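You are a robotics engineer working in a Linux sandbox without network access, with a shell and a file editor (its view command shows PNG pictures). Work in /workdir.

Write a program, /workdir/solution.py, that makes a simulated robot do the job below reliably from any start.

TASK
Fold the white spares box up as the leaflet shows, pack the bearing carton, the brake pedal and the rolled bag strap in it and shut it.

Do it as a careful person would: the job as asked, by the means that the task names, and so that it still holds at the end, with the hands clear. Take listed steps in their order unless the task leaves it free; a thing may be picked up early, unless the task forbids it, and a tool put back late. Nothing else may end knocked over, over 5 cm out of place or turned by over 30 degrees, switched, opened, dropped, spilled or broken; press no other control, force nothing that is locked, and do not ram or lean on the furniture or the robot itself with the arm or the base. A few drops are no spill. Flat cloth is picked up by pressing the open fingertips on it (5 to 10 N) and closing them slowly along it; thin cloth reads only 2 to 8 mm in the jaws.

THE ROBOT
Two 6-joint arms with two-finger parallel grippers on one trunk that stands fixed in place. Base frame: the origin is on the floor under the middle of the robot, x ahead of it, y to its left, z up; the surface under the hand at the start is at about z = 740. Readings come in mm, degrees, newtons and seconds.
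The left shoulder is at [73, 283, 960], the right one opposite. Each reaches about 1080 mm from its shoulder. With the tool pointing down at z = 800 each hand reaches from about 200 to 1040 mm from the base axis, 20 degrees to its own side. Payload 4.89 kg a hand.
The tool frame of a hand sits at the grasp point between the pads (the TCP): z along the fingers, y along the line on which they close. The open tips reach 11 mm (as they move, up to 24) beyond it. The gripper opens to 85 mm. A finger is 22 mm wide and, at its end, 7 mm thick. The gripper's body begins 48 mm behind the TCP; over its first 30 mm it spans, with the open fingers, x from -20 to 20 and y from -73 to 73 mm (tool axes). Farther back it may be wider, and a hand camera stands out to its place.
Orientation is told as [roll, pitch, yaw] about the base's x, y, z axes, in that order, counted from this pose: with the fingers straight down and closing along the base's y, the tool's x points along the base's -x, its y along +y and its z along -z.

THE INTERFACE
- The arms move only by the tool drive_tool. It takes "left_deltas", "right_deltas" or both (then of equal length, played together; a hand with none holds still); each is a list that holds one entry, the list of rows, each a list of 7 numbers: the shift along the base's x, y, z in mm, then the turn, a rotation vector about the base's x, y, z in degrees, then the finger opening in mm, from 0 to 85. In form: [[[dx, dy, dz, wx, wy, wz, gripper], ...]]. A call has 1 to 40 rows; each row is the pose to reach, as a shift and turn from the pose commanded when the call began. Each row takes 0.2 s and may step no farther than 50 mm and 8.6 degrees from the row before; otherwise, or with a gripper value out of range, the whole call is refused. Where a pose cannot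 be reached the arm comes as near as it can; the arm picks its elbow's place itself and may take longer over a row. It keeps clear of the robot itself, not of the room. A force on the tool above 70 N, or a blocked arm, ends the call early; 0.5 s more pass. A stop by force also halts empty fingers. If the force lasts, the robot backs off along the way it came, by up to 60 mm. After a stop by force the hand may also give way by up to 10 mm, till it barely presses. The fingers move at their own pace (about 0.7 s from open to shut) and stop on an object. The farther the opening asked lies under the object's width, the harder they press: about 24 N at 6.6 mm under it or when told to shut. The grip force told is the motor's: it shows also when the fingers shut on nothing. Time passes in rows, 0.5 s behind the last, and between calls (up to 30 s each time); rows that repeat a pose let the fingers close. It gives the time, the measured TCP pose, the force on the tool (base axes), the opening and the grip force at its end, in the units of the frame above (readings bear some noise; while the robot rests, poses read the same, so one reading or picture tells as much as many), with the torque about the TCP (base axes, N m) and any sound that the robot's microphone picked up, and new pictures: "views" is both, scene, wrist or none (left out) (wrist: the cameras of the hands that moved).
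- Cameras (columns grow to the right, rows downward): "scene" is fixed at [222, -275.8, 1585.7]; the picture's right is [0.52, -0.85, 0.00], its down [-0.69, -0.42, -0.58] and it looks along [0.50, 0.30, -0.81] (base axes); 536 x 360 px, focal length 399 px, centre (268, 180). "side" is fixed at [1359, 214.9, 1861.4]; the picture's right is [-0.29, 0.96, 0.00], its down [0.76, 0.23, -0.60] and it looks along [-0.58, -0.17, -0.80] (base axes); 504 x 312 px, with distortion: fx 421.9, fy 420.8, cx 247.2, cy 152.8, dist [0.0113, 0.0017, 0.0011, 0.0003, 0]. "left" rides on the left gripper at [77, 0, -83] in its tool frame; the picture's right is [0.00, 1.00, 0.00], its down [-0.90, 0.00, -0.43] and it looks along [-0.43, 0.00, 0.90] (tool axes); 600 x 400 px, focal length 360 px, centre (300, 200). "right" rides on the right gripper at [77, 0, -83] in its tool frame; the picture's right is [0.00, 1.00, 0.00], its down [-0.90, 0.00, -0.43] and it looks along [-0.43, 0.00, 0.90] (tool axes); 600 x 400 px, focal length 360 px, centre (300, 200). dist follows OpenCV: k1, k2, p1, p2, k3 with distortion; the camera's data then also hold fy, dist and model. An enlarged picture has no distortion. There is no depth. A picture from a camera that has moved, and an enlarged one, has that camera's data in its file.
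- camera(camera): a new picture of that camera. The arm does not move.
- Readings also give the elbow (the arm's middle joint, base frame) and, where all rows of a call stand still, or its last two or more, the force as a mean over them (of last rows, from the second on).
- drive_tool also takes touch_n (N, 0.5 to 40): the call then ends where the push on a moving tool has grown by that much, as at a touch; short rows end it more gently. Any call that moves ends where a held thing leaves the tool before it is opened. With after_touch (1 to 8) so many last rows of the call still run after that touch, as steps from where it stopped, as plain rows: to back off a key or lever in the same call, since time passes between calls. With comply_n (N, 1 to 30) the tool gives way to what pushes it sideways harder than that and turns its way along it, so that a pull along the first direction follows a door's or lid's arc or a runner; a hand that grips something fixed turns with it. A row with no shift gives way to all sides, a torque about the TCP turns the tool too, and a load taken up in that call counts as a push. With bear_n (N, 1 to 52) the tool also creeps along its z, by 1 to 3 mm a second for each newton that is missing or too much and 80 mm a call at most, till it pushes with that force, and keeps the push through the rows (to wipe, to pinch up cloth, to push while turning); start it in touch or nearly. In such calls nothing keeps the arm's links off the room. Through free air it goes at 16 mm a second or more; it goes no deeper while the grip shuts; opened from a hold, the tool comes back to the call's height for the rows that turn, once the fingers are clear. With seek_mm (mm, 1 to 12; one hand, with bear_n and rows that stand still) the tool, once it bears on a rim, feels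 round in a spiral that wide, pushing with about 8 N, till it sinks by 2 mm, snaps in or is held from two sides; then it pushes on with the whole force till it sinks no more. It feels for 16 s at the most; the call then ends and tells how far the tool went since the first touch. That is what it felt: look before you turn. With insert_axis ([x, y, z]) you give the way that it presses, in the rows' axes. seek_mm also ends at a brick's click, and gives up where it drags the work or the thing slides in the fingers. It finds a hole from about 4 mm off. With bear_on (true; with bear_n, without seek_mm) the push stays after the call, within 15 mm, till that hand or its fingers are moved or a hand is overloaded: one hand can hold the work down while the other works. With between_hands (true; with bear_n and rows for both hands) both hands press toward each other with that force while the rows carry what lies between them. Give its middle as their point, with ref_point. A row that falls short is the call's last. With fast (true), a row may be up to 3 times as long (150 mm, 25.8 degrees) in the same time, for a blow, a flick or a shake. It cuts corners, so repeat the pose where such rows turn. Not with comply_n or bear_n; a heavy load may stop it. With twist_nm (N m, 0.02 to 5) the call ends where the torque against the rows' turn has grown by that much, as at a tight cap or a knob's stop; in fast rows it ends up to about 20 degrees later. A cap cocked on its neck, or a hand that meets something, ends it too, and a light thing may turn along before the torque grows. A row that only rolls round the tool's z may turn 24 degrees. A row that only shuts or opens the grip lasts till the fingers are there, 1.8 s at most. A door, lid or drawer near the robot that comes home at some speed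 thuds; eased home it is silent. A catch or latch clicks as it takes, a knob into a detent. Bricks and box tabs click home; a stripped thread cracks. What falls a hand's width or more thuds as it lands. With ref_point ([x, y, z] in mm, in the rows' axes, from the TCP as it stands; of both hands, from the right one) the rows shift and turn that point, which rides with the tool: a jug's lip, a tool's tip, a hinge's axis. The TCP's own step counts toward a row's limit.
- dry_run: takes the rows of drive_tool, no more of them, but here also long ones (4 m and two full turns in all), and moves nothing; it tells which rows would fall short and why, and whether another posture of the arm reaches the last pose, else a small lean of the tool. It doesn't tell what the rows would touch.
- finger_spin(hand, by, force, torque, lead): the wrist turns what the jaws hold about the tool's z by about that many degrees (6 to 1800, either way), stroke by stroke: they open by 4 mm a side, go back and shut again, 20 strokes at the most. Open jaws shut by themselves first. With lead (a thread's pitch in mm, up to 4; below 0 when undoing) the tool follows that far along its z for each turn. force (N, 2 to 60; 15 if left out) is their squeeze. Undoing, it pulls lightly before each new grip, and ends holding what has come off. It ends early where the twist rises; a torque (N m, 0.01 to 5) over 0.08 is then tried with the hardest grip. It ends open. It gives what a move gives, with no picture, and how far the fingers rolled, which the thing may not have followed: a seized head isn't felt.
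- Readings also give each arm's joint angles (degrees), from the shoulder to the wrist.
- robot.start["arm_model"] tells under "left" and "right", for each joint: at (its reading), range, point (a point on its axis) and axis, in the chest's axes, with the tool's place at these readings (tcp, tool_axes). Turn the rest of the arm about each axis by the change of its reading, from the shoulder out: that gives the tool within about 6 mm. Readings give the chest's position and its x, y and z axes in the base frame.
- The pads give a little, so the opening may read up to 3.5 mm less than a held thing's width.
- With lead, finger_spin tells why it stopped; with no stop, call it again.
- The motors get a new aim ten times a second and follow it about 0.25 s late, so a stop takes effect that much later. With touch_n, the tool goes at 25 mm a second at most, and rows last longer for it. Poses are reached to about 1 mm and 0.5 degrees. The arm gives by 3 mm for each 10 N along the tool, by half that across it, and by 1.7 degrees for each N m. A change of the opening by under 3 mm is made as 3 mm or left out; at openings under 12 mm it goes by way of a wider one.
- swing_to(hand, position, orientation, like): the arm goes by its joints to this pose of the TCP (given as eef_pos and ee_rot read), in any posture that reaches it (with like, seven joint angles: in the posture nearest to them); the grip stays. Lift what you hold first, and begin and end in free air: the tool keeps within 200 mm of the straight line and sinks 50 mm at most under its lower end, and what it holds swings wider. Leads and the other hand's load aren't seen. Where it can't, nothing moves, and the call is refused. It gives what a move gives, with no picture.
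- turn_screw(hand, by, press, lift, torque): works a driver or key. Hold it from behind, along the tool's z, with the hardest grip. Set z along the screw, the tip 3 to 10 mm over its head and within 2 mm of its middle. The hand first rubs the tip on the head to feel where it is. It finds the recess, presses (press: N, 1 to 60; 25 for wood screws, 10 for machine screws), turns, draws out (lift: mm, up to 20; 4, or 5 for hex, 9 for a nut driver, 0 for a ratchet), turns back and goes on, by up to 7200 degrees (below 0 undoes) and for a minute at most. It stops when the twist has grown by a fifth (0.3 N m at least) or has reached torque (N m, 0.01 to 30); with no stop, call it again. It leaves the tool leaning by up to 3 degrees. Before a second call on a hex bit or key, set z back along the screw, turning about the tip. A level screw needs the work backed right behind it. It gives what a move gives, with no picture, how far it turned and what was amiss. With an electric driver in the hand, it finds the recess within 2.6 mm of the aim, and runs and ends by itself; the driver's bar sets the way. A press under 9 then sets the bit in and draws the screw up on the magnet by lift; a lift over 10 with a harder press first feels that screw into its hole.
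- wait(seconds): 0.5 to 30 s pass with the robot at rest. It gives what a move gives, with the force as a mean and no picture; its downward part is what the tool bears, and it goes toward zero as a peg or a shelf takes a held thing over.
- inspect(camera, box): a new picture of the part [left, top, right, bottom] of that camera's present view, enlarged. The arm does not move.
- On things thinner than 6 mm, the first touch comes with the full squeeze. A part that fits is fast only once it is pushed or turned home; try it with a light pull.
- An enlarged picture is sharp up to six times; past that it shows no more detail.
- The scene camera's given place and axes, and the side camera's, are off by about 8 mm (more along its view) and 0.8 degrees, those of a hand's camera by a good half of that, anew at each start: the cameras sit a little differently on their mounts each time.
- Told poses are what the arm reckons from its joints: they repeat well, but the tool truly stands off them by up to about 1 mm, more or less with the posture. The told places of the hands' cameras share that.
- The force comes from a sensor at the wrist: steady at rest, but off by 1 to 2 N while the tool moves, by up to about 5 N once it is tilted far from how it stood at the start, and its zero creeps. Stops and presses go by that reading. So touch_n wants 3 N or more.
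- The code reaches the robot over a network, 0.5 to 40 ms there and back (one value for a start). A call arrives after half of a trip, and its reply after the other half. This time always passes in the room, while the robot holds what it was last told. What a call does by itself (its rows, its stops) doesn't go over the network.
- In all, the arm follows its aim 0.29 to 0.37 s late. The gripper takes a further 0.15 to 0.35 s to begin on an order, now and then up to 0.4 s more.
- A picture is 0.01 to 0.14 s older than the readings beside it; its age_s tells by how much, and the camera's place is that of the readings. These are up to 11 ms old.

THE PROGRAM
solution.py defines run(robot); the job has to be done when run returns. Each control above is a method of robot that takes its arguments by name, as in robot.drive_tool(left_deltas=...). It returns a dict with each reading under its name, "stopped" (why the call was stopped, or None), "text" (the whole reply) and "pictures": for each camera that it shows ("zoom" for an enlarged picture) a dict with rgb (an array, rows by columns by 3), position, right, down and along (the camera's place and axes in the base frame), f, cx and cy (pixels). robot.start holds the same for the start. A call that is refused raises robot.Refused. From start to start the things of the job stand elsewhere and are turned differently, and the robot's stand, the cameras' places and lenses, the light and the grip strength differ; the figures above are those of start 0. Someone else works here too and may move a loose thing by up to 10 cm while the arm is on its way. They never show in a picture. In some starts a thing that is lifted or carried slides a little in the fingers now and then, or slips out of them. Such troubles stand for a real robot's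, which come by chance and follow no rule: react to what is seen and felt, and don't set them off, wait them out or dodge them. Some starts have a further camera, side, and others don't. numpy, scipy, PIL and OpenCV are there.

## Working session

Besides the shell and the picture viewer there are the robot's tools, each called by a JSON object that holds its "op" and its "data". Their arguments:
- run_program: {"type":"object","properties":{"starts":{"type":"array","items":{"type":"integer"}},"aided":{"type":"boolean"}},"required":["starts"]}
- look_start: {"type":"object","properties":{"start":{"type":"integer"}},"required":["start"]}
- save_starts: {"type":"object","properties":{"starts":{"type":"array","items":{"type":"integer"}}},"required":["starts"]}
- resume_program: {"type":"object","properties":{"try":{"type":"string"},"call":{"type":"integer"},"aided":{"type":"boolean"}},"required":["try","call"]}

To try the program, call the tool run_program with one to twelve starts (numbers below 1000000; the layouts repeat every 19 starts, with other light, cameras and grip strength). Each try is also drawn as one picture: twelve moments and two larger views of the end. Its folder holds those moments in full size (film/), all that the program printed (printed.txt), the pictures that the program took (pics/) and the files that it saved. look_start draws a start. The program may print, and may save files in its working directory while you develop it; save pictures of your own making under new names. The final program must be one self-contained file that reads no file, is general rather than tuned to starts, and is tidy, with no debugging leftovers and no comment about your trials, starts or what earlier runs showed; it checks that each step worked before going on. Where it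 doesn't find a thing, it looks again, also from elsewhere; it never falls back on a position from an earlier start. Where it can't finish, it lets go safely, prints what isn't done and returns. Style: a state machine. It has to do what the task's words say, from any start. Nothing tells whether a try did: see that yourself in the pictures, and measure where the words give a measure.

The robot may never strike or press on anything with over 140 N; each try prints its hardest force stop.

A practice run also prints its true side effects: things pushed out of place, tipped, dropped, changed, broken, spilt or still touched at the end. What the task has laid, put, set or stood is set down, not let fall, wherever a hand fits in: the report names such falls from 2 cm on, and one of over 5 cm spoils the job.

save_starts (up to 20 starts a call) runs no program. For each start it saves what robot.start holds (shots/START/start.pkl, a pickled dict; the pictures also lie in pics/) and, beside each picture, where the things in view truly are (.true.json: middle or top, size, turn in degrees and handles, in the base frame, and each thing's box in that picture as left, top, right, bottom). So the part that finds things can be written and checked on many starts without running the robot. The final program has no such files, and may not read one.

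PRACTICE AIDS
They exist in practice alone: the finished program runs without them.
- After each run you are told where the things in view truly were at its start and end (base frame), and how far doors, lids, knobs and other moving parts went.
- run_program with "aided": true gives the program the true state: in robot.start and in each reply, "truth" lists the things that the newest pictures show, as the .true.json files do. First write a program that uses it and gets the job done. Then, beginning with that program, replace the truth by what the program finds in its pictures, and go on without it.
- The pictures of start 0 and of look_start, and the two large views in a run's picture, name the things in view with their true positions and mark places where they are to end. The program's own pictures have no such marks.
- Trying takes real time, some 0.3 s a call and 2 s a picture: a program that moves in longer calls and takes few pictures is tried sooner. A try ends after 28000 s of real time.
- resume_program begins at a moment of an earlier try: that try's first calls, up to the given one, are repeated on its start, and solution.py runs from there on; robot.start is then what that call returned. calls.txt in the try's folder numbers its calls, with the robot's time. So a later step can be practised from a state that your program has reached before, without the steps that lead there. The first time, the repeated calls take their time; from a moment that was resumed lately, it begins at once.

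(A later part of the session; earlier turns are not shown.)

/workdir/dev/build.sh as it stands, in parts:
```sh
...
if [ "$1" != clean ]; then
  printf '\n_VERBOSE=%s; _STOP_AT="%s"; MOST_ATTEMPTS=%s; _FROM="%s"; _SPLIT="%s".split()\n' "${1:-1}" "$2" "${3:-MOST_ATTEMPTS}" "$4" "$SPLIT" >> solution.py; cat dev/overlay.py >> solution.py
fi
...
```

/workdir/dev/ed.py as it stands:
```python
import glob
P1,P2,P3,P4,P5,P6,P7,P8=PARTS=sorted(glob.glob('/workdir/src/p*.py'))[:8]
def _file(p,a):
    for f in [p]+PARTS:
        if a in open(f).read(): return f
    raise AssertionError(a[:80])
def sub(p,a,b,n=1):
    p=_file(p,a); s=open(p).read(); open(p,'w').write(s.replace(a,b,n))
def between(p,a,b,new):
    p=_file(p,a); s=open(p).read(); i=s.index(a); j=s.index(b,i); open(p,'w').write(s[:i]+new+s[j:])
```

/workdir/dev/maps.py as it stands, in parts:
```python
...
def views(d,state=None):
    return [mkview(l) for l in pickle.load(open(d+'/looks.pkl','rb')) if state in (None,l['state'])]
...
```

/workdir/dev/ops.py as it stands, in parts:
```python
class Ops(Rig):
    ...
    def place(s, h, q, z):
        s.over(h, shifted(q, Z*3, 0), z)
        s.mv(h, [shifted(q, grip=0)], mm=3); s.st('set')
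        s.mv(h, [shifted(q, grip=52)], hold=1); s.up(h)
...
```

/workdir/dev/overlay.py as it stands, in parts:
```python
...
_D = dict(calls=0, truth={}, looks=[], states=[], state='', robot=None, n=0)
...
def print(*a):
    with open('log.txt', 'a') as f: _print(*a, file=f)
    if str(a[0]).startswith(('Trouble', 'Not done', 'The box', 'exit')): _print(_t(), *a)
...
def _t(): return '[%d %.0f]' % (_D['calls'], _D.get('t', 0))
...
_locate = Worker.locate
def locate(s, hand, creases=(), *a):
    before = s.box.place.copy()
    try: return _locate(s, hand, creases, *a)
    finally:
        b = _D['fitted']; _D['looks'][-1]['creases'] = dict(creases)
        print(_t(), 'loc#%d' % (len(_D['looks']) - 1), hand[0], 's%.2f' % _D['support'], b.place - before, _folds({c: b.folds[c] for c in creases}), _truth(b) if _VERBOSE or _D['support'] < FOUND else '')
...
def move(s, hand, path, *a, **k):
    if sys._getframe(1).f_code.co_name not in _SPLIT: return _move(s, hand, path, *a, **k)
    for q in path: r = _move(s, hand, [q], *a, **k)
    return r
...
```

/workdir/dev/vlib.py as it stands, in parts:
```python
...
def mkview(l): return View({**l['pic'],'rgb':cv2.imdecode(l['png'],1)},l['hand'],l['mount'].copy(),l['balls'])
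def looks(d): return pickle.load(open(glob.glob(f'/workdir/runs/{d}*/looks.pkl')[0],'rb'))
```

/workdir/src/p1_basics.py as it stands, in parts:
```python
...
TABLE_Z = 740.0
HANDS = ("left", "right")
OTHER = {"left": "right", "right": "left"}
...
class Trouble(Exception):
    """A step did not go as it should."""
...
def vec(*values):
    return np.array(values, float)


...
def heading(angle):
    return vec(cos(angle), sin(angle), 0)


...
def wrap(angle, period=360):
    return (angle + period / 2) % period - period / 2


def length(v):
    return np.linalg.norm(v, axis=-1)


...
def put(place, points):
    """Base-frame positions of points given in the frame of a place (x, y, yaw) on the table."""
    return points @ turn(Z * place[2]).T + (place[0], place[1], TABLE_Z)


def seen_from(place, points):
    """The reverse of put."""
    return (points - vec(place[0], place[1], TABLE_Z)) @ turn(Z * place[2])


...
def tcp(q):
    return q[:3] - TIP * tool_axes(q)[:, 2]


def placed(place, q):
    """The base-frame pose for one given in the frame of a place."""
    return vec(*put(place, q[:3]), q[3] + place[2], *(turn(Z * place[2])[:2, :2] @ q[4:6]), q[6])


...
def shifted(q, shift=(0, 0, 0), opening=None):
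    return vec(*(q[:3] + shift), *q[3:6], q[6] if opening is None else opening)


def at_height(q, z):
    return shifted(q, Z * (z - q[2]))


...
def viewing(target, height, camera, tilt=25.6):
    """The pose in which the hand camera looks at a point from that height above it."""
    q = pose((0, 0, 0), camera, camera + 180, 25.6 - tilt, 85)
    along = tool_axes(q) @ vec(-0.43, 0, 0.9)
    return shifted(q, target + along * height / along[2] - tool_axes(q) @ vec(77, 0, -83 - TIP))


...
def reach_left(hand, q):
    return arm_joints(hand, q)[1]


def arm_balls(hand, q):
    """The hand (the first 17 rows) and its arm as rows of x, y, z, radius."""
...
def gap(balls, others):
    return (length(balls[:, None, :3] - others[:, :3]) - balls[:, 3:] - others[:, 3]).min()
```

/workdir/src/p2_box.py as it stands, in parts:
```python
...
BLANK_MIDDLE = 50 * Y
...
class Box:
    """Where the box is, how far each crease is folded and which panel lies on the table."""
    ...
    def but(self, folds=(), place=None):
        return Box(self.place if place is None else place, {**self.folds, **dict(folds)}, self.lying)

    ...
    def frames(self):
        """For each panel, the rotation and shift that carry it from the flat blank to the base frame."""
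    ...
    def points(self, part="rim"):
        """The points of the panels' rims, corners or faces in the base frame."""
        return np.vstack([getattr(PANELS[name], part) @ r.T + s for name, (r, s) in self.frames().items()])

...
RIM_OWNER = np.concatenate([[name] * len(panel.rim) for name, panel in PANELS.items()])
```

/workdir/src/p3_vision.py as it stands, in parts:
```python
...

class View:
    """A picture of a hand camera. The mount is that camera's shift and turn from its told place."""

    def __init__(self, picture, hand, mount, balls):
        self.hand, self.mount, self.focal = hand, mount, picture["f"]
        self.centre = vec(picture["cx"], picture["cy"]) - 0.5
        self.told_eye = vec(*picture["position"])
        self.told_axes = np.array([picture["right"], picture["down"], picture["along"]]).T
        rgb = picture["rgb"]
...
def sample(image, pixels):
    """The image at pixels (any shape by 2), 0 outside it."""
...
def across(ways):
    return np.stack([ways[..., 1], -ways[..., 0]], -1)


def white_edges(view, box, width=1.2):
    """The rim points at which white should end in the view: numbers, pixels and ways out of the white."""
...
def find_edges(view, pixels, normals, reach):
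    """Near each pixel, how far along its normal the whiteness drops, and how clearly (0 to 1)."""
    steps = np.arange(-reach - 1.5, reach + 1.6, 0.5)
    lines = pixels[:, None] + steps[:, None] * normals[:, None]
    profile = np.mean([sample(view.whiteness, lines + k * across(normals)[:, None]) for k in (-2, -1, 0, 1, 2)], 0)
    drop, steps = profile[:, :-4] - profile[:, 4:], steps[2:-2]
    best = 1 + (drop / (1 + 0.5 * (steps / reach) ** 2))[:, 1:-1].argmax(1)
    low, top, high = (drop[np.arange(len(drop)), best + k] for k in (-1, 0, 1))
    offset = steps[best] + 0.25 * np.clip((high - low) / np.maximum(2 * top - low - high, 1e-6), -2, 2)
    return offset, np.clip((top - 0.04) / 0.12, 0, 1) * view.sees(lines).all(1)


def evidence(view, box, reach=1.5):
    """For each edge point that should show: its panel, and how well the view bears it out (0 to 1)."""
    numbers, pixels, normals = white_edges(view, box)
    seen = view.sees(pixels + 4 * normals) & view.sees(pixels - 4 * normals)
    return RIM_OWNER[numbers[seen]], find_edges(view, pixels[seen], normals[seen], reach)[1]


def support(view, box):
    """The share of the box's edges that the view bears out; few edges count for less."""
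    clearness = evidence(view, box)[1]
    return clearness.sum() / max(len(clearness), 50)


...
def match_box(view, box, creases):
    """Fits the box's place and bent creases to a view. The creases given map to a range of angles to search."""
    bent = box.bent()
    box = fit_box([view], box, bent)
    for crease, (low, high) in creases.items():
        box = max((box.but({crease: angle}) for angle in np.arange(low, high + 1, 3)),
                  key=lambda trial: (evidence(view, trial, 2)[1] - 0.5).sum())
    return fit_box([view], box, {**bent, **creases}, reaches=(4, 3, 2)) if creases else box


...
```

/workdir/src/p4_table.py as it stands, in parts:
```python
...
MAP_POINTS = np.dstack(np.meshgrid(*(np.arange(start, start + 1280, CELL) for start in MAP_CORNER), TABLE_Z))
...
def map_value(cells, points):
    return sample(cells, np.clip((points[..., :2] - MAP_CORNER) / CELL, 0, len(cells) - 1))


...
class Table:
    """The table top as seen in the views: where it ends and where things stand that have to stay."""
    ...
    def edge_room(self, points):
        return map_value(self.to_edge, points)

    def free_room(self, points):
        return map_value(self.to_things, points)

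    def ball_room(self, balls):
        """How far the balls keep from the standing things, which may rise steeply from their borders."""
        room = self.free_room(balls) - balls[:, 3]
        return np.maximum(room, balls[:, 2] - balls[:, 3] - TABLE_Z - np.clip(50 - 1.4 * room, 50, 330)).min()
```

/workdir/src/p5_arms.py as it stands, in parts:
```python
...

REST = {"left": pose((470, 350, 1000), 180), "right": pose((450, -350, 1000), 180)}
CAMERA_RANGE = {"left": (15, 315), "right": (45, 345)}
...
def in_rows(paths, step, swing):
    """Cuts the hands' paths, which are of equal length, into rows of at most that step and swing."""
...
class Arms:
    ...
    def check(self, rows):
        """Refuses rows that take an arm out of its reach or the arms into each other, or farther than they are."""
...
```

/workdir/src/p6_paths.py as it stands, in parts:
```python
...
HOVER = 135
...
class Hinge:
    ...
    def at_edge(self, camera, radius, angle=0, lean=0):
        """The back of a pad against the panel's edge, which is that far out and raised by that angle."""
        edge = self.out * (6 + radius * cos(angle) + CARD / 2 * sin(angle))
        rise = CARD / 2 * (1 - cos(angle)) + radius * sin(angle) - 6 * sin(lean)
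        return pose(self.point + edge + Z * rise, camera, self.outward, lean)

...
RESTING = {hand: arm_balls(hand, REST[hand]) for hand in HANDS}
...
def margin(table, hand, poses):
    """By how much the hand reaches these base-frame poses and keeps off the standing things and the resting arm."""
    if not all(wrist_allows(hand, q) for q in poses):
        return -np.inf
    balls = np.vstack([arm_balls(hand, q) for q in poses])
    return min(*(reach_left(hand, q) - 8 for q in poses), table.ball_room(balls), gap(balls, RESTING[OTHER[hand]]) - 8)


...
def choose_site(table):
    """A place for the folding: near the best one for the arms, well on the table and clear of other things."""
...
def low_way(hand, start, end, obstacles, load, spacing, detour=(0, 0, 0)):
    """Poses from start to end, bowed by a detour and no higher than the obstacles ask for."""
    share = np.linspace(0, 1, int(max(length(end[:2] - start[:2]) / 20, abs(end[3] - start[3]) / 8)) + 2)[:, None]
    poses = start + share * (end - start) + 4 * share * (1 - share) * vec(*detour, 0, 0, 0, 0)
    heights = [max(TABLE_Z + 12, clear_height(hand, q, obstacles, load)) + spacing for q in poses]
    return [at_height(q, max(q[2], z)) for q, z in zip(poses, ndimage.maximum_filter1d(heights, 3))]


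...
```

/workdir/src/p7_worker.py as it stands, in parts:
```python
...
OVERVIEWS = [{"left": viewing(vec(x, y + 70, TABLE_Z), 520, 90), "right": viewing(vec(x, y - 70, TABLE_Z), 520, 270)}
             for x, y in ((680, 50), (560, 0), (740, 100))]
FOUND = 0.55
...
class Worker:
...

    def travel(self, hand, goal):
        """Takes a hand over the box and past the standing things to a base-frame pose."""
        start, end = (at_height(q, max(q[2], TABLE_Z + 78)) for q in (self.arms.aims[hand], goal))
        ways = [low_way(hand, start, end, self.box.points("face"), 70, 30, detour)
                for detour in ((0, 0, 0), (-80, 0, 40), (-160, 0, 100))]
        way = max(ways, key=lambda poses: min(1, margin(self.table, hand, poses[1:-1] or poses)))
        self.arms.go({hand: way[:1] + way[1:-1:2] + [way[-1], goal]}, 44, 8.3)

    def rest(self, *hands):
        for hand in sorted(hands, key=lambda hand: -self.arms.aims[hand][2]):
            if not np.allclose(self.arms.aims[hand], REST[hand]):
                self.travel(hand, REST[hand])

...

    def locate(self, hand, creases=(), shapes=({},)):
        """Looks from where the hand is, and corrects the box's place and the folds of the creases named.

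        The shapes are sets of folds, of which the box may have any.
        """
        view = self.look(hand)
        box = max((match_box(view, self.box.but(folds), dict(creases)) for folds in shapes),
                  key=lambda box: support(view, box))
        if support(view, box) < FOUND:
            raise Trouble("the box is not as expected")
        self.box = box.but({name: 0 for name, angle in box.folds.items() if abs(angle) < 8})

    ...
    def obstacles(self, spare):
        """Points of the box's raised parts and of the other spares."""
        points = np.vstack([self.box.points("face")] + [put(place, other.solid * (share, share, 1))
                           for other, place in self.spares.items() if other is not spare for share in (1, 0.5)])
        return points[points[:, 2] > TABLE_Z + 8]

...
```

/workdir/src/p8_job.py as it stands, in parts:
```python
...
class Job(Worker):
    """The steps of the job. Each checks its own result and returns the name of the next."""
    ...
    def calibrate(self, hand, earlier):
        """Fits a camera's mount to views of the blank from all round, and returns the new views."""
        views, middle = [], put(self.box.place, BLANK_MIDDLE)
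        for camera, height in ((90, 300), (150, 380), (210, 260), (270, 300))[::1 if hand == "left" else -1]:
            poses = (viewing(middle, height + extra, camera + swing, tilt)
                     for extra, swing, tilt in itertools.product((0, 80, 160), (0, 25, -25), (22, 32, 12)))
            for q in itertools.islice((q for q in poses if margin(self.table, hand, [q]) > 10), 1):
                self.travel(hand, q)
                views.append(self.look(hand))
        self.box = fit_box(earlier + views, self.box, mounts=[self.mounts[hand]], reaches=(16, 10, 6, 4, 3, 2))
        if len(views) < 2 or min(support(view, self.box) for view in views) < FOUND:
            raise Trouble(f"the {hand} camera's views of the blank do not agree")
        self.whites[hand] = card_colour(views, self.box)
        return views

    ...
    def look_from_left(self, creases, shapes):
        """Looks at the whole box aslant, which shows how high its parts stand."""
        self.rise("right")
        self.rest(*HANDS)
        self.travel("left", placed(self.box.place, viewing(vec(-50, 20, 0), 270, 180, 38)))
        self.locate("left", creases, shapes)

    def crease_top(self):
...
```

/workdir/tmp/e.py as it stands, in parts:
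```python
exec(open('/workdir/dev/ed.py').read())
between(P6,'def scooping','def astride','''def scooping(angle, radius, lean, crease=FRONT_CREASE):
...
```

View /workdir/tmp/m.png

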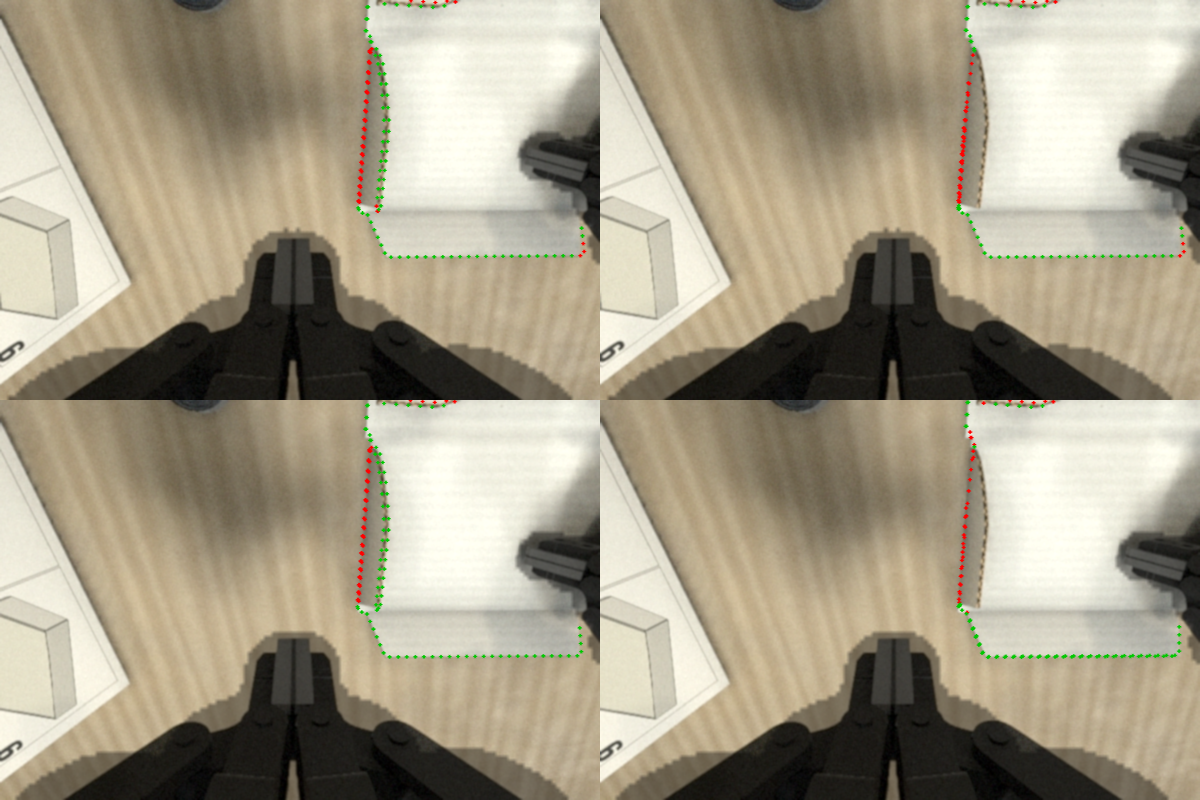

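```bash
cd /workdir; cat > dev/bench.py <<'E'
import sys; sys.path.insert(0,"/workdir/dev")
import vlib
from vlib import *
from multiprocessing import Pool
cv2.setNumThreads(1)
def one(d):
    out=[]
    for i,l in enumerate(pickle.load(open(d+'/looks.pkl','rb'))):
        if 'creases' not in l or l['state'].startswith('check'): continue
        T=l['truth']; box=Box(*l['box'])
        if 'white spares box' not in T: continue
        v=mkview(l); m=match_box(v,box,l['creases'])
        b=T['white spares box']; fr=m.frames()['base']
        e=(fr[1]-vec(*b['centre']))[:2]
        if m.lying!='base': e=e*0 if 'lid' not in T else (m.frames()['lid'][0]@vec(0,173.1,1.5)+m.frames()['lid'][1]-vec(*T['lid']['centre']))[:2]
        fe={c:m.folds[c]-T[c]['now'] for c in l['creases'] if c in T}
        out.append((d.split('/')[-1],i,l['state'],support(v,m),length(e),wrap(b['yaw']-m.place[2]),max(fe.items(),key=lambda k:abs(k[1]),default=('',0))))
    return out
if __name__=='__main__':
    ds=sorted(sum((glob.glob(f'/workdir/runs/{a}*') for a in sys.argv[1:]),[]))
    R=sum(Pool(2).map(one,ds),[])
    s=np.array([r[3] for r in R]); e=np.array([r[4] for r in R]); y=np.abs([r[5] for r in R]); f=np.abs([r[6][1] for r in R])
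    print(len(R),'support min/1/5/50',np.percentile(s,[0,1,5,50]),'err 50/95/99/max',np.percentile(e,[50,95,99,100]),'yaw',np.percentile(y,[50,95,100]),'fold',np.percentile(f,[90,99,100]))
    for r in R:
        if r[3]<.7 or r[4]>4.5 or abs(r[6][1])>9: print('  %s #%d %s s%.2f e%.1f y%.1f'%r[:6],r[6][0],round(r[6][1]))
E
export OMP_NUM_THREADS=1 OPENBLAS_NUM_THREADS=1; time python3 dev/bench.py 039 041 042 035_start4
```

```text
561 support min/1/5/50 [0.47 0.73 0.79 0.95] err 50/95/99/max [1.21 2.71 3.61 7.17] yaw [0.26 0.59 0.84] fold [ 2.71  7.6  53.19]
  039_start3 #37 front s0.67 e7.2 y-0.6 front wall -9
  039_start3 #42 front s0.82 e2.2 y-0.5 wall top -53
  039_start3 #45 front s0.63 e1.7 y-0.5 front wall 8
  039_start3 #69 shut s0.87 e2.2 y-0.1 lid -53
  039_start3 #70 shut s0.47 e1.9 y0.2  0
  042_start16 #53 wings_and_flap s0.51 e0.5 y-0.2 right wing -23
  042_start16 #62 wings_and_flap s0.74 e2.4 y-0.2 right wing -22
real	0m51.126s
user	1m39.402s
sys	0m0.262s
```

```bash
cd /workdir; export OMP_NUM_THREADS=1 OPENBLAS_NUM_THREADS=1; cp src/p3_vision.py tmp/p3_old.py
sed -i 's/evidence(view, trial, 2)\[1\] - 0.5/evidence(view, trial, 2)[1] - 0.35/' src/p3_vision.py; python3 dev/bench.py 039 041 042 035_start4
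for k in 0.6 0.75; do sed -i "s/self.logs\[..., 2\] - 0\.[0-9]* \* self.logs/self.logs[..., 2] - $k * self.logs/" src/p3_vision.py; echo k=$k; python3 dev/bench.py 039 041 042 035_start4; done; sed -i "s/self.logs\[..., 2\] - 0\.[0-9]* \* self.logs/self.logs[..., 2] - 0.4 * self.logs/" src/p3_vision.py
```

```text
561 support min/1/5/50 [0.47 0.69 0.79 0.95] err 50/95/99/max [1.2  2.71 3.61 7.2 ] yaw [0.26 0.59 0.84] fold [ 2.72  7.32 53.19]
  039_start3 #37 front s0.67 e7.2 y-0.5 front wall -9
  039_start3 #42 front s0.82 e2.2 y-0.5 wall top -53
  039_start3 #45 front s0.63 e1.7 y-0.5 front wall 8
  039_start3 #69 shut s0.87 e2.2 y-0.1 lid -53
  039_start3 #70 shut s0.47 e1.9 y0.2  0
  042_start14 #27 second_side s0.69 e1.0 y-0.3 left side -19
  042_start16 #53 wings_and_flap s0.59 e0.5 y-0.3 right wing -1
  042_start16 #62 wings_and_flap s0.60 e0.7 y-0.2 right wing -1
k=0.6
561 support min/1/5/50 [0.39 0.66 0.76 0.94] err 50/95/99/max [1.21 2.67 3.72 7.19] yaw [0.26 0.61 0.83] fold [ 2.74  7.49 59.46]
  035_start4 #70 shut s0.70 e2.4 y-0.0  0
  039_start0 #49 wings_and_flap s0.65 e1.8 y0.3 right wing -1
  039_start0 #61 shut s0.68 e1.7 y-0.6  0
  039_start13 #51 wings_and_flap s0.67 e0.9 y0.2 right wing -1
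  039_start2 #66 shut s0.69 e1.8 y-0.4  0
  039_start3 #37 front s0.64 e7.2 y-0.5 front wall -9
  039_start3 #42 front s0.73 e2.2 y-0.5 wall top -53
  039_start3 #45 front s0.65 e6.7 y-0.5 front wall -8
  039_start3 #69 shut s0.87 e2.0 y-0.1 lid -59
  039_start3 #70 shut s0.39 e2.0 y0.1  0
  041_start7 #51 wings_and_flap s0.68 e1.9 y-0.5 right wing -1
  041_start9 #61 shut s0.67 e1.6 y0.3  0
  042_start14 #27 second_side s0.67 e1.0 y-0.3 left side -19
  042_start16 #53 wings_and_flap s0.58 e0.5 y-0.3 right wing 0
  042_start16 #62 wings_and_flap s0.66 e2.4 y-0.4 right wing -1
  042_start16 #63 wings_and_flap s0.68 e2.7 y-0.5 right wing -2
k=0.75
561 support min/1/5/50 [0.42 0.64 0.73 0.93] err 50/95/99/max [1.21 2.67 3.97 7.17] yaw [0.27 0.59 0.82] fold [ 2.63  6.76 52.62]
  035_start4 #49 wings_and_flap s0.66 e0.1 y0.4 left wing -2
  035_start4 #70 shut s0.66 e2.2 y0.1  0
  039_start0 #49 wings_and_flap s0.64 e2.0 y0.4 right wing 0
  039_start0 #61 shut s0.66 e1.7 y-0.6  0
  039_start13 #51 wings_and_flap s0.62 e0.2 y0.3 right wing 0
  039_start13 #63 shut s0.68 e1.1 y-0.5  0
  039_start2 #66 shut s0.68 e1.8 y-0.4  0
  039_start3 #37 front s0.62 e7.2 y-0.5 front wall -9
  039_start3 #42 front s0.66 e2.2 y-0.5 wall top -53
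  039_start3 #44 front s0.67 e4.3 y-0.3  0
  039_start3 #45 front s0.62 e6.6 y-0.5 front wall -8
  039_start3 #69 shut s0.86 e0.8 y-0.1 lid -47
  039_start3 #70 shut s0.42 e4.0 y-0.1  0
  041_start10 #25 second_side s0.70 e0.7 y0.0 left side -1
  041_start7 #51 wings_and_flap s0.66 e2.0 y-0.5 right wing 0
  041_start8 #49 wings_and_flap s0.68 e2.0 y0.3 right wing -1
  041_start9 #61 shut s0.63 e2.5 y0.3  0
  042_start16 #53 wings_and_flap s0.58 e0.3 y-0.3 right wing 0
  042_start16 #62 wings_and_flap s0.65 e2.3 y-0.4 right wing -1
  042_start16 #63 wings_and_flap s0.67 e2.5 y-0.4 right wing -1
  042_start17 #53 wings_and_flap s0.68 e2.0 y-0.6 right wing -1
```

```bash
cd /workdir; export OMP_NUM_THREADS=1 OPENBLAS_NUM_THREADS=1; python3 - <<'E'
exec(open('dev/ed.py').read())
sub(P3,'''        box = max((box.but({crease: angle}) for angle in np.arange(low, high + 1, 3)),
                  key=lambda trial: (evidence(view, trial, 2)[1] - 0.35).sum())
''','''        angles = np.arange(low, high + 1, 3)
        scores = [(evidence(view, box.but({crease: angle}), 2)[1] - 0.45).sum() for angle in angles]
        surprise = np.minimum(10, 0.4 * np.abs(angles - box.folds[crease]))
        box = box.but({crease: angles[np.argmax(scores - surprise)]})
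''')
E
python3 dev/bench.py 039 041 042 035_start4; cp src/p3_vision.py tmp/p3_b.py
python3 - <<'E'
exec(open('dev/ed.py').read())
sub(P3,'''    profile = np.mean([sample(view.whiteness, lines + k * across(normals)[:, None]) for k in (-2, -1, 0, 1, 2)], 0)
    drop, steps = profile[:, :-4] - profile[:, 4:], steps[2:-2]
''','''    profile = np.mean([sample(view.logs, lines + k * across(normals)[:, None]) for k in (-2, -1, 0, 1, 2)], 0)
    drop, steps = ((profile[:, :-4] - profile[:, 4:]) @ WHITE_SIGNS).max(-1), steps[2:-2]
''')
sub(P3,'class View:','WHITE_SIGNS = np.array([(-0.4, 0, 1), (-1, 0, 1)]).T\n\n\nclass View:')
E
python3 dev/bench.py 039 041 042 035_start4
```

```text
561 support min/1/5/50 [0.47 0.71 0.79 0.95] err 50/95/99/max [1.2  2.7  3.61 7.17] yaw [0.26 0.6  0.86] fold [ 2.62  6.92 53.19]
  039_start3 #37 front s0.67 e7.2 y-0.6 front wall -9
  039_start3 #42 front s0.89 e2.2 y-0.4 wall top -20
  039_start3 #45 front s0.63 e1.7 y-0.5 front wall 8
  039_start3 #69 shut s0.87 e2.2 y-0.1 lid -53
  039_start3 #70 shut s0.47 e1.9 y0.2  0
  042_start16 #53 wings_and_flap s0.59 e0.5 y-0.3 right wing -1
  042_start16 #62 wings_and_flap s0.60 e0.7 y-0.2 right wing -1
561 support min/1/5/50 [0.47 0.71 0.81 0.96] err 50/95/99/max [1.2  2.69 3.59 7.17] yaw [0.26 0.62 0.84] fold [ 2.58  6.2  53.2 ]
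  039_start3 #37 front s0.66 e7.2 y-0.6 front wall -9
  039_start3 #42 front s0.90 e2.2 y-0.5 wall top -20
  039_start3 #45 front s0.64 e1.7 y-0.5 front wall 8
  039_start3 #69 shut s0.87 e2.2 y-0.1 lid -53
  039_start3 #70 shut s0.47 e1.6 y0.8  0
  042_start16 #53 wings_and_flap s0.61 e0.5 y-0.2 right wing -1
  042_start16 #62 wings_and_flap s0.61 e0.7 y-0.2 right wing 0
```

```bash
cd /workdir; cat > tmp/a.py <<'E'
import sys; sys.path.insert(0,"/workdir/dev")
from vlib import *
l=looks('042_start16')[53]; v=mkview(l); box=match_box(v,Box(*l['box']),l['creases'])
n,px,nr=white_edges(v,box); k=(px[:,0]<368)&(px[:,1]>80)&(px[:,1]<190)
print(set(RIM_OWNER[n[k]]),k.sum())
for s in range(-6,7): print(s, np.exp(sample(v.logs,px[k]+s*nr[k]).mean(0)).round(), sample(v.whiteness,px[k]+s*nr[k]).mean().round(2))
E
python3 tmp/a.py
```

```text
{np.str_('lid'), np.str_('right wing')} 39
-6 [70. 66. 55.] 2.31
-5 [68. 64. 53.] 2.29
-4 [65. 61. 51.] 2.26
-3 [63. 59. 49.] 2.23
-2 [61. 57. 47.] 2.21
-1 [62. 58. 47.] 2.2
0 [67. 62. 51.] 2.24
1 [74. 67. 55.] 2.28
2 [78. 71. 57.] 2.3
3 [81. 73. 59.] 2.31
4 [83. 75. 59.] 2.32
5 [84. 76. 60.] 2.32
6 [85. 76. 60.] 2.32
```

```bash
cd /workdir; export OMP_NUM_THREADS=1 OPENBLAS_NUM_THREADS=1; cp tmp/p3_b.py src/p3_vision.py; cat > tmp/a.py <<'E'
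import sys; sys.path.insert(0,"/workdir/dev")
from vlib import *
from multiprocessing import Pool
def one(d):
    rng=np.random.default_rng(1); out=[]
    for i,l in enumerate(pickle.load(open(d+'/looks.pkl','rb'))):
        if 'creases' not in l or l['state'].startswith('check'): continue
        box=Box(*l['box']); v=mkview(l); good=match_box(v,box,l['creases'])
        r=rng.uniform(15,100); sh=r*heading(rng.uniform(0,360))+Z*rng.uniform(-1,1)*rng.choice([0,15])
        m=match_box(v,box.but(place=box.place+sh),l['creases'])
        out.append((d[-9:],i,l['state'],support(v,m),length(m.place[:2]-good.place[:2]),r))
    return out
R=sum(Pool(2).map(one,sorted(glob.glob('/workdir/runs/041*')+glob.glob('/workdir/runs/042*'))),[])
s=np.array([r[3] for r in R if r[4]>5]); print(len(R),len(s),np.percentile(s,[50,90,95,99,100]))
for r in R:
    if r[4]>5 and r[3]>.5: print('%s #%d %s s%.2f e%.0f r%.0f'%r)
E
python3 tmp/a.py
```

```text
380 379 [0.15 0.36 0.42 0.5  0.61]
41_start7 #24 second_side s0.54 e62 r39
41_start9 #24 second_side s0.55 e46 r39
2_start16 #59 wings_and_flap s0.61 e40 r44
```

```bash
cd /workdir; cat dev/reh.sh dev/rehearse.py dev/fake.py | head -150
```

```text
#!/bin/bash
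cd /workdir; export OMP_NUM_THREADS=1
python3 dev/rehearse.py 0 1 2 3 4 5 6 7 8 9 > tmp/r1.txt 2>&1 & python3 dev/rehearse.py 10 11 12 13 14 15 16 17 18 > tmp/r2.txt 2>&1; wait; cat tmp/r1.txt tmp/r2.txt | sed 's/wings_and_flap/wf/g' | cut -c1-260
"""kinematic rehearsal of src/ on the 19 layouts: no vision, no contact"""
exec(open('/workdir/dev/vlib.py').read())
L=pickle.load(open('/workdir/tmp/layouts.pkl','rb'))
class FakeArms(Arms):
    def __init__(s,robot): s.aims={h:REST[h].copy() for h in HANDS}; s.t=0; s.worst=[1e9,1e9,1e9]; s.open={h:0 for h in HANDS}; s.tag=''; s.where=['']*3
    def pose(s,h): return s.aims[h].copy()
    def opening(s,h): return s.open[h]
    def force(s,h): return np.zeros(3)
    def wait(s,t): s.t+=t
    def go(s,paths,step=30,swing=7,settle=0,touch=None,carrying=False):
        rows=in_rows({h:[s.aims[h],*p] for h,p in paths.items()},step,swing); s.t+=.2*(len(rows)+settle)+.5
        for r in rows:
            for h,q in r.items():
                assert CAMERA_RANGE[h][0]-1<=q[3]<=CAMERA_RANGE[h][1]+1,(h,q)
                assert length(tcp(q)-tcp(s.aims[h]))<50
            s.aims.update(r)
            v=(min(reach_left(h,q) for h,q in r.items()),gap(*(arm_balls(h,q) for h,q in s.aims.items())),min(s.table.ball_room(arm_balls(h,q)) for h,q in r.items()))
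            for i in range(3):
                if v[i]<s.worst[i]:
                    s.worst[i]=v[i]; f=sys._getframe(1)
                    while f.f_code.co_filename[-6:]!='job.py' and f.f_back: f=f.f_back
                    s.where[i]=f'{s.tag}:{f.f_lineno}'
        return False
Arms=FakeArms
class Fake(Job):
    def look(s,h): s.arms.t+=.6
    def locate(s,h,creases=()): s.look(h)
    def sight(s,sp,v,radius=0): return True
    def hold(s,hand,q,press=18):
        s.approach(hand,q,height=max(HOVER-25,q[2]+60)); s.move(hand,[q]); s.arms.t+=6
    def lift_edge(s,hand,hinge,camera,top=85,lean=0):
        s.move(hand,[hinge.at_edge(camera,hinge.depth+7)]+[hinge.at_edge(camera,hinge.depth,a,lean*a/top) for a in range(0,top+1,5)]); s.arms.t+=5; return True
    def pinch(s,h,q): s.arms.open[h]=3; Job.pinch(s,h,q)
    def roll_front(s): s.arms.open['right']=9; Job.roll_front(s)
    def take(s,hand,spare,width,start,end):
        s.arms.open[hand]=width; p=low_way(hand,shifted(start,opening=0),shifted(end,opening=0),s.obstacles(spare),36,8)
        s.moves.append('%s%s%s(%d,%d)h%d'%(spare.name.split()[-1][0],hand[0].upper(),'l%d'%length(start[4:6]) if length(start[4:6])>1 else '',*end[:2],max(q[2] for q in p)-740)); Job.take(s,hand,spare,width,start,end)
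    def find_box(s): pass
def rehearse(n,site=None,box=None,state='first_side',until='done',quiet=False):
    j=Fake(None); j.table=Table.__new__(Table); j.table.__dict__=L[n][0]; j.arms.table=j.table; j.moves=[]
    j.box=Box(L[n][1] if box is None else box); j.spares={sp:L[n][2][sp.name].copy() for sp in SPARES}; j.site=choose_site(j.table) if site is None else vec(*site); t=time.time(); err=''; k=0
    while state!=until and k<20:
        j.arms.tag=state; k+=1
        if state=='drag': j.moves.append('DRAG')
        try: state=getattr(j,state)()
        except Trouble as e: err=f'{state}: {e}'; break
    quiet or print(n,j.site[:2],'t%.0f cpu%.0f'%(j.arms.t,time.time()-t),*['%s%.0f@%s'%x for x in zip('RGT',j.arms.worst,j.arms.where)],*j.moves,err,flush=True)
    return j
if __name__=='__main__':
    for n in ([int(a) for a in sys.argv[1:]] or range(19)): rehearse(n)
"""kinematic stand-in for the robot: checks rows, clearance and reach offline"""
import sys, pickle, runpy, numpy as np
from scipy.spatial.transform import Rotation as Rot
sys.path.insert(0,'/workdir/dev'); from util import truth
D=np.diag([-1.,1,-1])
class Fake:
    Refused=ValueError
    def __init__(s,start,box=None):
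        s.start=pickle.load(open(f'/workdir/shots/{start}/start.pkl','rb')); s.S=dict(s.start); s.t=0
        s.T=truth(start)
        if box: s.T['white spares box'].update(centre=[box[0],box[1],741],yaw=box[2])
        s.start['truth']=list(s.T.values())
    def rep(s): return dict(s.S,t=s.t,stopped=None,text='',truth=list(s.T.values()))
    def drive_tool(s,**k):
        for h in('left','right'):
            if h+'_deltas' not in k: continue
            rows=np.array(k[h+'_deltas'][0]); assert len(rows)<=40
            d=np.diff(np.vstack([np.zeros(7),rows]),axis=0); assert np.linalg.norm(d[:,:3],axis=1).max()<=50, 'step'
            R=Rot.from_rotvec(np.vstack([np.zeros(3),rows[:,3:6]]),degrees=True); assert np.degrees((R[1:]*R[:-1].inv()).magnitude()).max()<=8.6,'turn'
            s.S[h+'_eef_pos']=np.array(s.S[h+'_eef_pos'])+rows[-1,:3]
            s.S[h+'_ee_rot']=(R[-1]*Rot.from_euler('xyz',s.S[h+'_ee_rot'],degrees=True)).as_euler('xyz',degrees=True); s.S[h+'_opening']=rows[-1,6]
        s.t+=.2*len(rows)+.5; return s.rep()
    def wait(s,seconds): s.t+=seconds; return s.rep()
    def camera(s,camera): return s.rep()
if __name__=='__main__':
    G=runpy.run_path('/workdir/solution.py'); O=G['Ops']
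    O.st=O.ang=O.zoom=lambda *a,**k:None; O.fake=True; fr=O.frame; O.frame=lambda s: fr(s) if s.yaw==0 else None
    f=Fake(int(sys.argv[1]),[float(x) for x in sys.argv[2:]]); G['run'](f); print('ok',f.t)
```

```bash
cd /workdir; cat > tmp/a.py <<'E'
import sys; sys.path.insert(0,"/workdir/dev")
from vlib import *
L=pickle.load(open('/workdir/tmp/layouts.pkl','rb')); T=Table.__new__(Table); T.__dict__=L[12][0]; box=Box(L[12][1])
mid=put(box.place,BLANK_MIDDLE)
a=viewing(mid,380,150,22)
print(a, margin(T,'right',[a]))
for extra, swing, tilt in itertools.product((0, 80, 160), (0, 25, -25), (22, 32, 12)):
    q=viewing(mid,300+extra,90+swing,tilt)
    if margin(T,'right',[q])>10: break
print(q)
for goal in (q,REST['right']):
  for d in ((0, 0, 0), (-80, 0, 40), (-160, 0, 100)):
    w=low_way('right',a,goal,box.points('face'),70,30,d)
    print([round(gap(arm_balls('right',p),RESTING['left'])) for p in w])
E
python3 tmp/a.py
```

```text
[ 510.16  215.   1008.58  150.      3.12   -1.8    85.  ] 17.811460990458812
[581.96 224.23 928.58  90.    -0.    -3.6   85.  ]
[26, 10, -3, -7, -1, 12, 30, 47, 65]
[26, 29, 27, 20, 9, -8, -23, 12, 65]
[26, 15, 26, 16, 15, 26, 3, -16, 65]
[26, 43, 61, 80, 99, 116, 134, 153, 172, 191, 211, 230, 248, 267, 286, 305, 324, 342, 345, 347, 348, 349, 349, 347, 345, 343, 339, 335, 330, 325]
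[26, 48, 56, 70, 87, 107, 127, 148, 169, 190, 212, 233, 254, 273, 292, 312, 331, 350, 369, 377, 375, 372, 368, 362, 355, 348, 341, 335, 329, 325]
[26, 41, 50, 69, 92, 118, 143, 165, 185, 206, 222, 237, 249, 262, 276, 292, 309, 327, 345, 365, 385, 403, 398, 385, 372, 358, 346, 336, 328, 325]
```

```bash
cd /workdir; python3 - <<'E'
exec(open('dev/ed.py').read())
sub(P5,'pose((470, 350, 1000), 180), "right": pose((450, -350, 1000), 180)','pose((440, 420, 1000), 180), "right": pose((430, -400, 1000), 180)')
between(P7,'    def travel(self, hand, goal):','    def rest(','''    def way(self, hand, goal):
        """Poses that take a hand over the box and past the standing things to a base-frame pose."""
        start, end = (at_height(q, max(q[2], TABLE_Z + 78)) for q in (self.arms.aims[hand], goal))
        ways = [low_way(hand, start, end, self.box.points("face"), 70, 30, detour)
                for detour in ((0, 0, 0), (-80, 0, 40), (-160, 0, 100))]
        way = max(ways, key=lambda poses: min(1, margin(self.table, hand, poses[1:-1] or poses)))
        return way[:1] + way[1:-1:2] + [way[-1], goal]

    def travel(self, hand, goal):
        self.arms.go({hand: self.way(hand, goal)}, 44, 8.3)

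''')
sub(P8,'''            for q in itertools.islice((q for q in poses if margin(self.table, hand, [q]) > 10), 1):
                self.travel(hand, q)
                views.append(self.look(hand))
''','''            for q in poses:
                if margin(self.table, hand, [q]) > 10 and margin(self.table, hand, self.way(hand, q)) > 5:
                    self.travel(hand, q)
                    views.append(self.look(hand))
                    break
''')
between(P7,'    def locate(self, hand','    def find_box(','''    def locate(self, hand, q, creases=(), shapes=({},)):
        """Looks from a pose in the box's frame, if need be from higher up, and corrects the box's place and folds.

        The creases map to the range in which each is searched. The box may have any of the shapes, sets of folds.
        """
        for extra in (0, 60):
            self.travel(hand, placed(self.box.place, shifted(q, Z * extra)))
            view = self.look(hand)
            box = max((match_box(view, self.box.but(folds), dict(creases)) for folds in shapes),
                      key=lambda box: support(view, box))
            if support(view, box) >= FOUND:
                self.box = box.but({name: 0 for name, angle in box.folds.items() if abs(angle) < 8})
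                return
        raise Trouble("the box is not as expected")

    def approach(self, hand, q, creases=(), height=HOVER):
        """Brings a hand above a pose in the box's frame, and looks before it goes down."""
        self.locate(hand, at_height(q, height), creases)

''')
sub(P8,'''        self.travel("left", placed(self.box.place, viewing(vec(-50, 20, 0), 270, 180, 38)))
        self.locate("left", creases, shapes)
''','''        self.locate("left", viewing(vec(-50, 20, 0), 270, 180, 38), creases, shapes)
''')
s=open('dev/overlay.py').read()
s=s.replace('''def locate(s, hand, creases=(), *a):
    before = s.box.place.copy()
    try: return _locate(s, hand, creases, *a)
    finally:
        b = _D['fitted'];''','''def locate(s, hand, q, creases=(), *a):
    before = s.box.place.copy(); n = len(_D['looks'])
    try: return _locate(s, hand, q, creases, *a)
    finally:
      if len(_D['looks']) > n + 1: print(_t(), '>> second look')
      if len(_D['looks']) > n:
        b = _D['fitted'];''')
open('dev/overlay.py','w').write(s)
E
cat > dev/rehearse.py <<'E'
"""kinematic rehearsal of src/ on the 19 layouts (n<19) or perturbed ones (n>=19): no vision, no contact"""
exec(open('/workdir/dev/vlib.py').read())
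cv2.setNumThreads(1)
L=pickle.load(open('/workdir/tmp/layouts.pkl','rb'))
for f in sorted(glob.glob('/workdir/runs/0[34]*/layout.pkl')): L[int(f.split('start')[1].split('/')[0])%19]=pickle.load(open(f,'rb'))
class FakeArms(Arms):
    def __init__(s,robot): s.aims={h:OVERVIEWS[-1][h].copy() for h in HANDS}; s.t=0; s.worst=[1e9,1e9,1e9]; s.open={h:0 for h in HANDS}; s.tag=''; s.where=['']*3
    def pose(s,h): return s.aims[h].copy()
    def opening(s,h): return s.open[h]
    def force(s,h): return np.zeros(3)
    def wait(s,t): s.t+=t
    def go(s,paths,step=30,swing=7,settle=0,touch=None,carrying=False):
        rows=in_rows({h:[s.aims[h],*p] for h,p in paths.items()},step,swing); s.t+=.2*(len(rows)+settle)+.5
        s.check(rows)
        for r in rows:
            for h,q in r.items():
                assert CAMERA_RANGE[h][0]-6<=q[3]<=CAMERA_RANGE[h][1]+6,(h,q)
                assert length(tcp(q)-tcp(s.aims[h]))<50
            s.aims.update(r)
            v=(min(reach_left(h,q) for h,q in r.items()),gap(*(arm_balls(h,q) for h,q in s.aims.items())),min(s.table.ball_room(arm_balls(h,q)) for h,q in r.items()))
            for i in range(3):
                if v[i]<s.worst[i]:
                    s.worst[i]=v[i]; f=sys._getframe(1)
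                    while f.f_code.co_filename[-6:]!='job.py' and f.f_back: f=f.f_back
                    s.where[i]=f'{s.tag}:{f.f_lineno}'
        return False
Arms=FakeArms
fit_box=lambda v,b,**k:b; support=lambda v,b:1; card_colour=lambda v,b:0
class Fake(Job):
    def look(s,h): s.arms.t+=.6
    def locate(s,h,q,creases=(),shapes=({},)): s.travel(h,placed(s.box.place,q)); s.box=s.box.but(shapes[0]); s.look(h)
    def sight(s,sp,v,radius=0): return True
    def survey(s):
        for h in HANDS: s.rest(OTHER[h]); n=len(s.calibrate(h,[])); s.moves+=[f'cal{n}']*(n<4)
        s.rest(*HANDS); s.site=choose_site(s.table); return 'first_side'
    def hold(s,hand,q,press=18):
        s.approach(hand,q,height=max(HOVER-25,q[2]+60)); s.move(hand,[q]); s.arms.t+=6
    def lift_edge(s,hand,hinge,camera,top=85,lean=0,preload=0):
        s.move(hand,[hinge.at_edge(camera,hinge.depth+7)]+[hinge.at_edge(camera,hinge.depth,a,lean*a/top) for a in range(0,top+1,5)]); s.arms.t+=5; return True
    def pinch(s,h,q): s.arms.open[h]=3; Job.pinch(s,h,q)
    def roll_front(s): s.arms.open['right']=9; Job.roll_front(s)
    def take(s,hand,spare,width,start,end):
        s.arms.open[hand]=width; p=low_way(hand,shifted(start,opening=0),shifted(end,opening=0),s.obstacles(spare),36,8)
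        s.moves.append('%s%s%s(%d,%d)h%d'%(spare.name.split()[-1][0],hand[0].upper(),'l%d'%length(start[4:6]) if length(start[4:6])>1 else '',*end[:2],max(q[2] for q in p)-740)); Job.take(s,hand,spare,width,start,end)
    def find_box(s): pass
def layout(n):
    T=Table.__new__(Table); T.__dict__=dict(L[n%19][0]); box=L[n%19][1].copy(); sp={s:L[n%19][2][s.name].copy() for s in SPARES}
    if n<19: return T,box,sp
    rng=np.random.default_rng(n); a=rng.uniform(-4,4); c=vec(*rng.uniform(-35,35,2),a)
    mv=lambda p: vec(*put(c,vec(p[0],p[1],0))[:2],p[2]+a); back=seen_from(c,MAP_POINTS)
    T.to_edge,T.to_things=(map_value(np.float32(m),back) for m in (T.to_edge,T.to_things))
    box=mv(box); sp={s:mv(p) for s,p in sp.items()}; mid=put(box,BLANK_MIDDLE)
    for _ in range(200):
        m=vec(*(mid[:2]+rng.uniform(-45,45,2)),box[2]+rng.uniform(-18,18)); b=vec(*put(m,-BLANK_MIDDLE)[:2],m[2]); P=Box(b).points('corners')
        if T.edge_room(P).min()>0 and T.free_room(P).min()>8: box=b; break
    done={}
    for s,p in sp.items():
        for _ in range(300):
            q=p+vec(*rng.uniform(-60,60,2),rng.uniform(-180,180)); x=put(q,np.zeros(3)); near=length(Box(box).points('face')[:,:2]-x[:2]).min()
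            if T.edge_room(x)>45 and T.free_room(x)>50 and all(length(q[:2]-o[:2])>70 for o in done.values()) and q[0]<1070 and (near>35 or rng.random()<.1): p=q; break
        done[s]=p
    return T,box,done
def rehearse(n,state='survey',until='done',quiet=False):
    j=Fake(None); j.table,box,j.spares=layout(n); j.arms.table=j.table; j.moves=[]; j.box=Box(box); t=time.time(); err=''; k=0
    while state!=until and k<24:
        j.arms.tag=state; k+=1
        if state=='drag': j.moves.append('DRAG')
        try: state=getattr(j,state)()
        except (Trouble,AssertionError) as e:
            import traceback; err=f'FAIL {state}: {e} '+','.join(f'{f.name}:{f.lineno}' for f in traceback.extract_tb(e.__traceback__)[1:-2]); break
    else: err='FAIL loop'*(k>=24)
    quiet or print(n,box.round(),j.site is not None and j.site[:2],'t%.0f cpu%.0f'%(j.arms.t,time.time()-t),*['%s%.0f@%s'%x for x in zip('RGT',j.arms.worst,j.arms.where)],*j.moves,err,flush=True)
    return j
if __name__=='__main__':
    for n in ([int(a) for a in sys.argv[1:]] or range(19)): rehearse(n)
E
cat > dev/reh.sh <<'E'
#!/bin/bash
# reh.sh first last -> tmp/r.txt
cd /workdir; export OMP_NUM_THREADS=1 OPENBLAS_NUM_THREADS=1
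python3 dev/rehearse.py $(seq $1 2 $2) > tmp/r1.txt 2>&1 & python3 dev/rehearse.py $(seq $(($1+1)) 2 $2) > tmp/r2.txt 2>&1; wait; cat tmp/r1.txt tmp/r2.txt | sed 's/wings_and_flap/wf/g' | sort -n > tmp/r.txt
E
time dev/reh.sh 0 18; cut -c1-230 tmp/r.txt
```

```text
0 [602.  29.  25.] [550.   0.] t845 cpu14 R12@pack:309 G14@shut:339 T21@pack:309 pL(616,-292)h29 cR(688,-256)h20 sL(700,-100)h20 pL(553,1)h59 cR(582,-39)h59 sL(524,43)h60 
1 [ 730.   69. -124.] [580. -10.] t852 cpu13 R26@survey:52 G14@shut:339 T67@pack:309 pL(676,-196)h20 cR(760,-196)h27 sL(724,-112)h20 pL(583,-8)h59 cR(612,-49)h58 sL(554,33)h60 
2 [803. -84.  10.] [580. -40.] t826 cpu12 R23@wf:275 G14@shut:339 T8@pack:309 pR(736,-352)h29 cR(664,-304)h20 sLl28(832,-209)h20 pR(583,-38)h59 cR(612,-79)h59 sR(554,3)h58 
3 [ 568.    4. -114.] [560.  10.] t827 cpu12 R21@pack:309 G14@shut:339 T23@wf:278 sL(592,-232)h20 pL(568,-316)h31 pL(563,11)h59 cL(592,-29)h60 sL(534,53)h60 
4 [716.  70.   5.] [570.   0.] t850 cpu13 R14@gather:244 G14@shut:339 T7@pack:309 pL(616,-220)h20 cR(652,-292)h29 sLl15(748,-123)h20 pL(573,1)h59 cR(602,-39)h59 sL(544,43)h60 
5 [597. 134. -41.] [540. 140.] t826 cpu13 R5@wf:278 G14@shut:339 T-13@wf:278 pL(592,-124)h20 sL(676,32)h20 pL(543,141)h59 cL(572,100)h60 sL(514,183)h60 
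6 [ 602.   81. -154.] [570.   0.] t835 cpu12 R22@gather:244 G14@shut:339 T6@pack:309 pR(772,-232)h30 cR(700,-268)h20 sLl14(796,-148)h20 pR(573,1)h59 cR(602,-39)h60 sR(544,43)h57 
7 [ 750.  -16. -148.] [580. -40.] t876 cpu13 R14@gather:244 G14@shut:339 T4@first_side:65 pR(784,-352)h20 cL(820,224)h20 cL(724,-136)h20 sLl27(796,-185)h20 pR(583,-38)h58 cL(612,-79)h59 sR(554,3)h59 
8 [ 696.  167. -144.] [560.  20.] t846 cpu13 R18@pack:309 G14@shut:339 T4@pack:309 pL(676,-148)h29 cL(676,-232)h27 sL(748,-112)h20 pL(563,21)h60 cL(592,-19)h60 sL(534,63)h57 
9 [ 668.   21. -120.] [570.   0.] t840 cpu13 R41@wf:275 G14@shut:339 T14@pack:309 cL(592,-244)h20 sL(892,164)h20 sL(736,-112)h20 pR(573,1)h60 cL(602,-39)h60 sL(544,43)h60 
10 [ 694.   28. -157.] [580. -20.] t114 cpu5 R43@survey:75 G50@first_side:85 T47@first_side:65 pR(700,-316)h29 cL(880,164)h20 FAIL first_side: the arms would meet first_side:85,fold:198,bend:180,move:33
11 [ 655.  122. -111.] [570.   0.] t842 cpu13 R27@pack:309 G14@shut:339 T35@wf:278 pL(712,-148)h20 cL(676,-220)h20 sL(520,164)h20 pL(573,1)h60 cL(602,-39)h58 sL(544,43)h58 
12 [ 554.  215. -146.] [540.  70.] t843 cpu13 R43@survey:75 G14@shut:339 T12@first_side:65 pL(460,-172)h20 cL(592,-148)h20 sL(760,-76)h20 pL(543,71)h60 cL(572,30)h60 sL(514,113)h59 
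13 [ 695.    3. -168.] [580. -50.] t854 cpu12 R21@wf:275 G14@shut:339 T8@pack:309 pR(796,-340)h29 cRl14(940,-147)h20 cRl15(844,-231)h20 sRl38(773,-183)h20 pR(583,-48)h60 cR(612,-89)h59 sR(554,-6)h60 
14 [ 677.   58. -137.] [570.   0.] t873 cpu13 R11@pack:309 G14@shut:339 T44@gather:244 pL(640,-208)h29 cR(712,-256)h29 sLl15(928,116)h20 sLl15(772,-135)h20 pL(573,1)h59 cR(602,-39)h59 sL(544,43)h58 
15 [ 673.  -18. -174.] [580. -20.] t878 cpu13 R10@gather:244 G14@shut:339 T3@first_side:65 pRl15(928,20)h20 cR(916,-172)h20 sRl15(940,-75)h20 pRl15(808,-171)h20 cR(808,-256)h20 sRl15(736,-123)h20 pR(583,-18)h60 cR(612,-59)h60 sL(5
16 [ 621.   74. -146.] [570.   0.] t869 cpu13 R24@pack:309 G14@shut:339 T20@pack:309 pL(640,-256)h20 cL(676,320)h20 sL(904,140)h20 cL(520,164)h20 sL(736,-112)h20 pL(573,1)h60 cL(602,-39)h59 sL(544,43)h60 
17 [ 572.   63. -112.] [570.   0.] t866 cpu13 R11@pack:309 G14@shut:339 T18@pack:309 pL(676,308)h20 cL(688,-208)h20 sRl15(928,-3)h20 pL(520,164)h20 sRl15(772,-135)h20 pL(573,1)h60 cL(602,-39)h59 sL(544,43)h58 
18 [687.  55. -23.] [580. -10.] t820 cpu12 R21@gather:244 G14@shut:339 T53@gather:244 pR(772,-184)h20 sLl38(725,-111)h20 pR(583,-8)h58 cR(612,-49)h60 sL(554,33)h60 
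real	2m0.537s
user	3m53.988s
sys	0m0.191s
```

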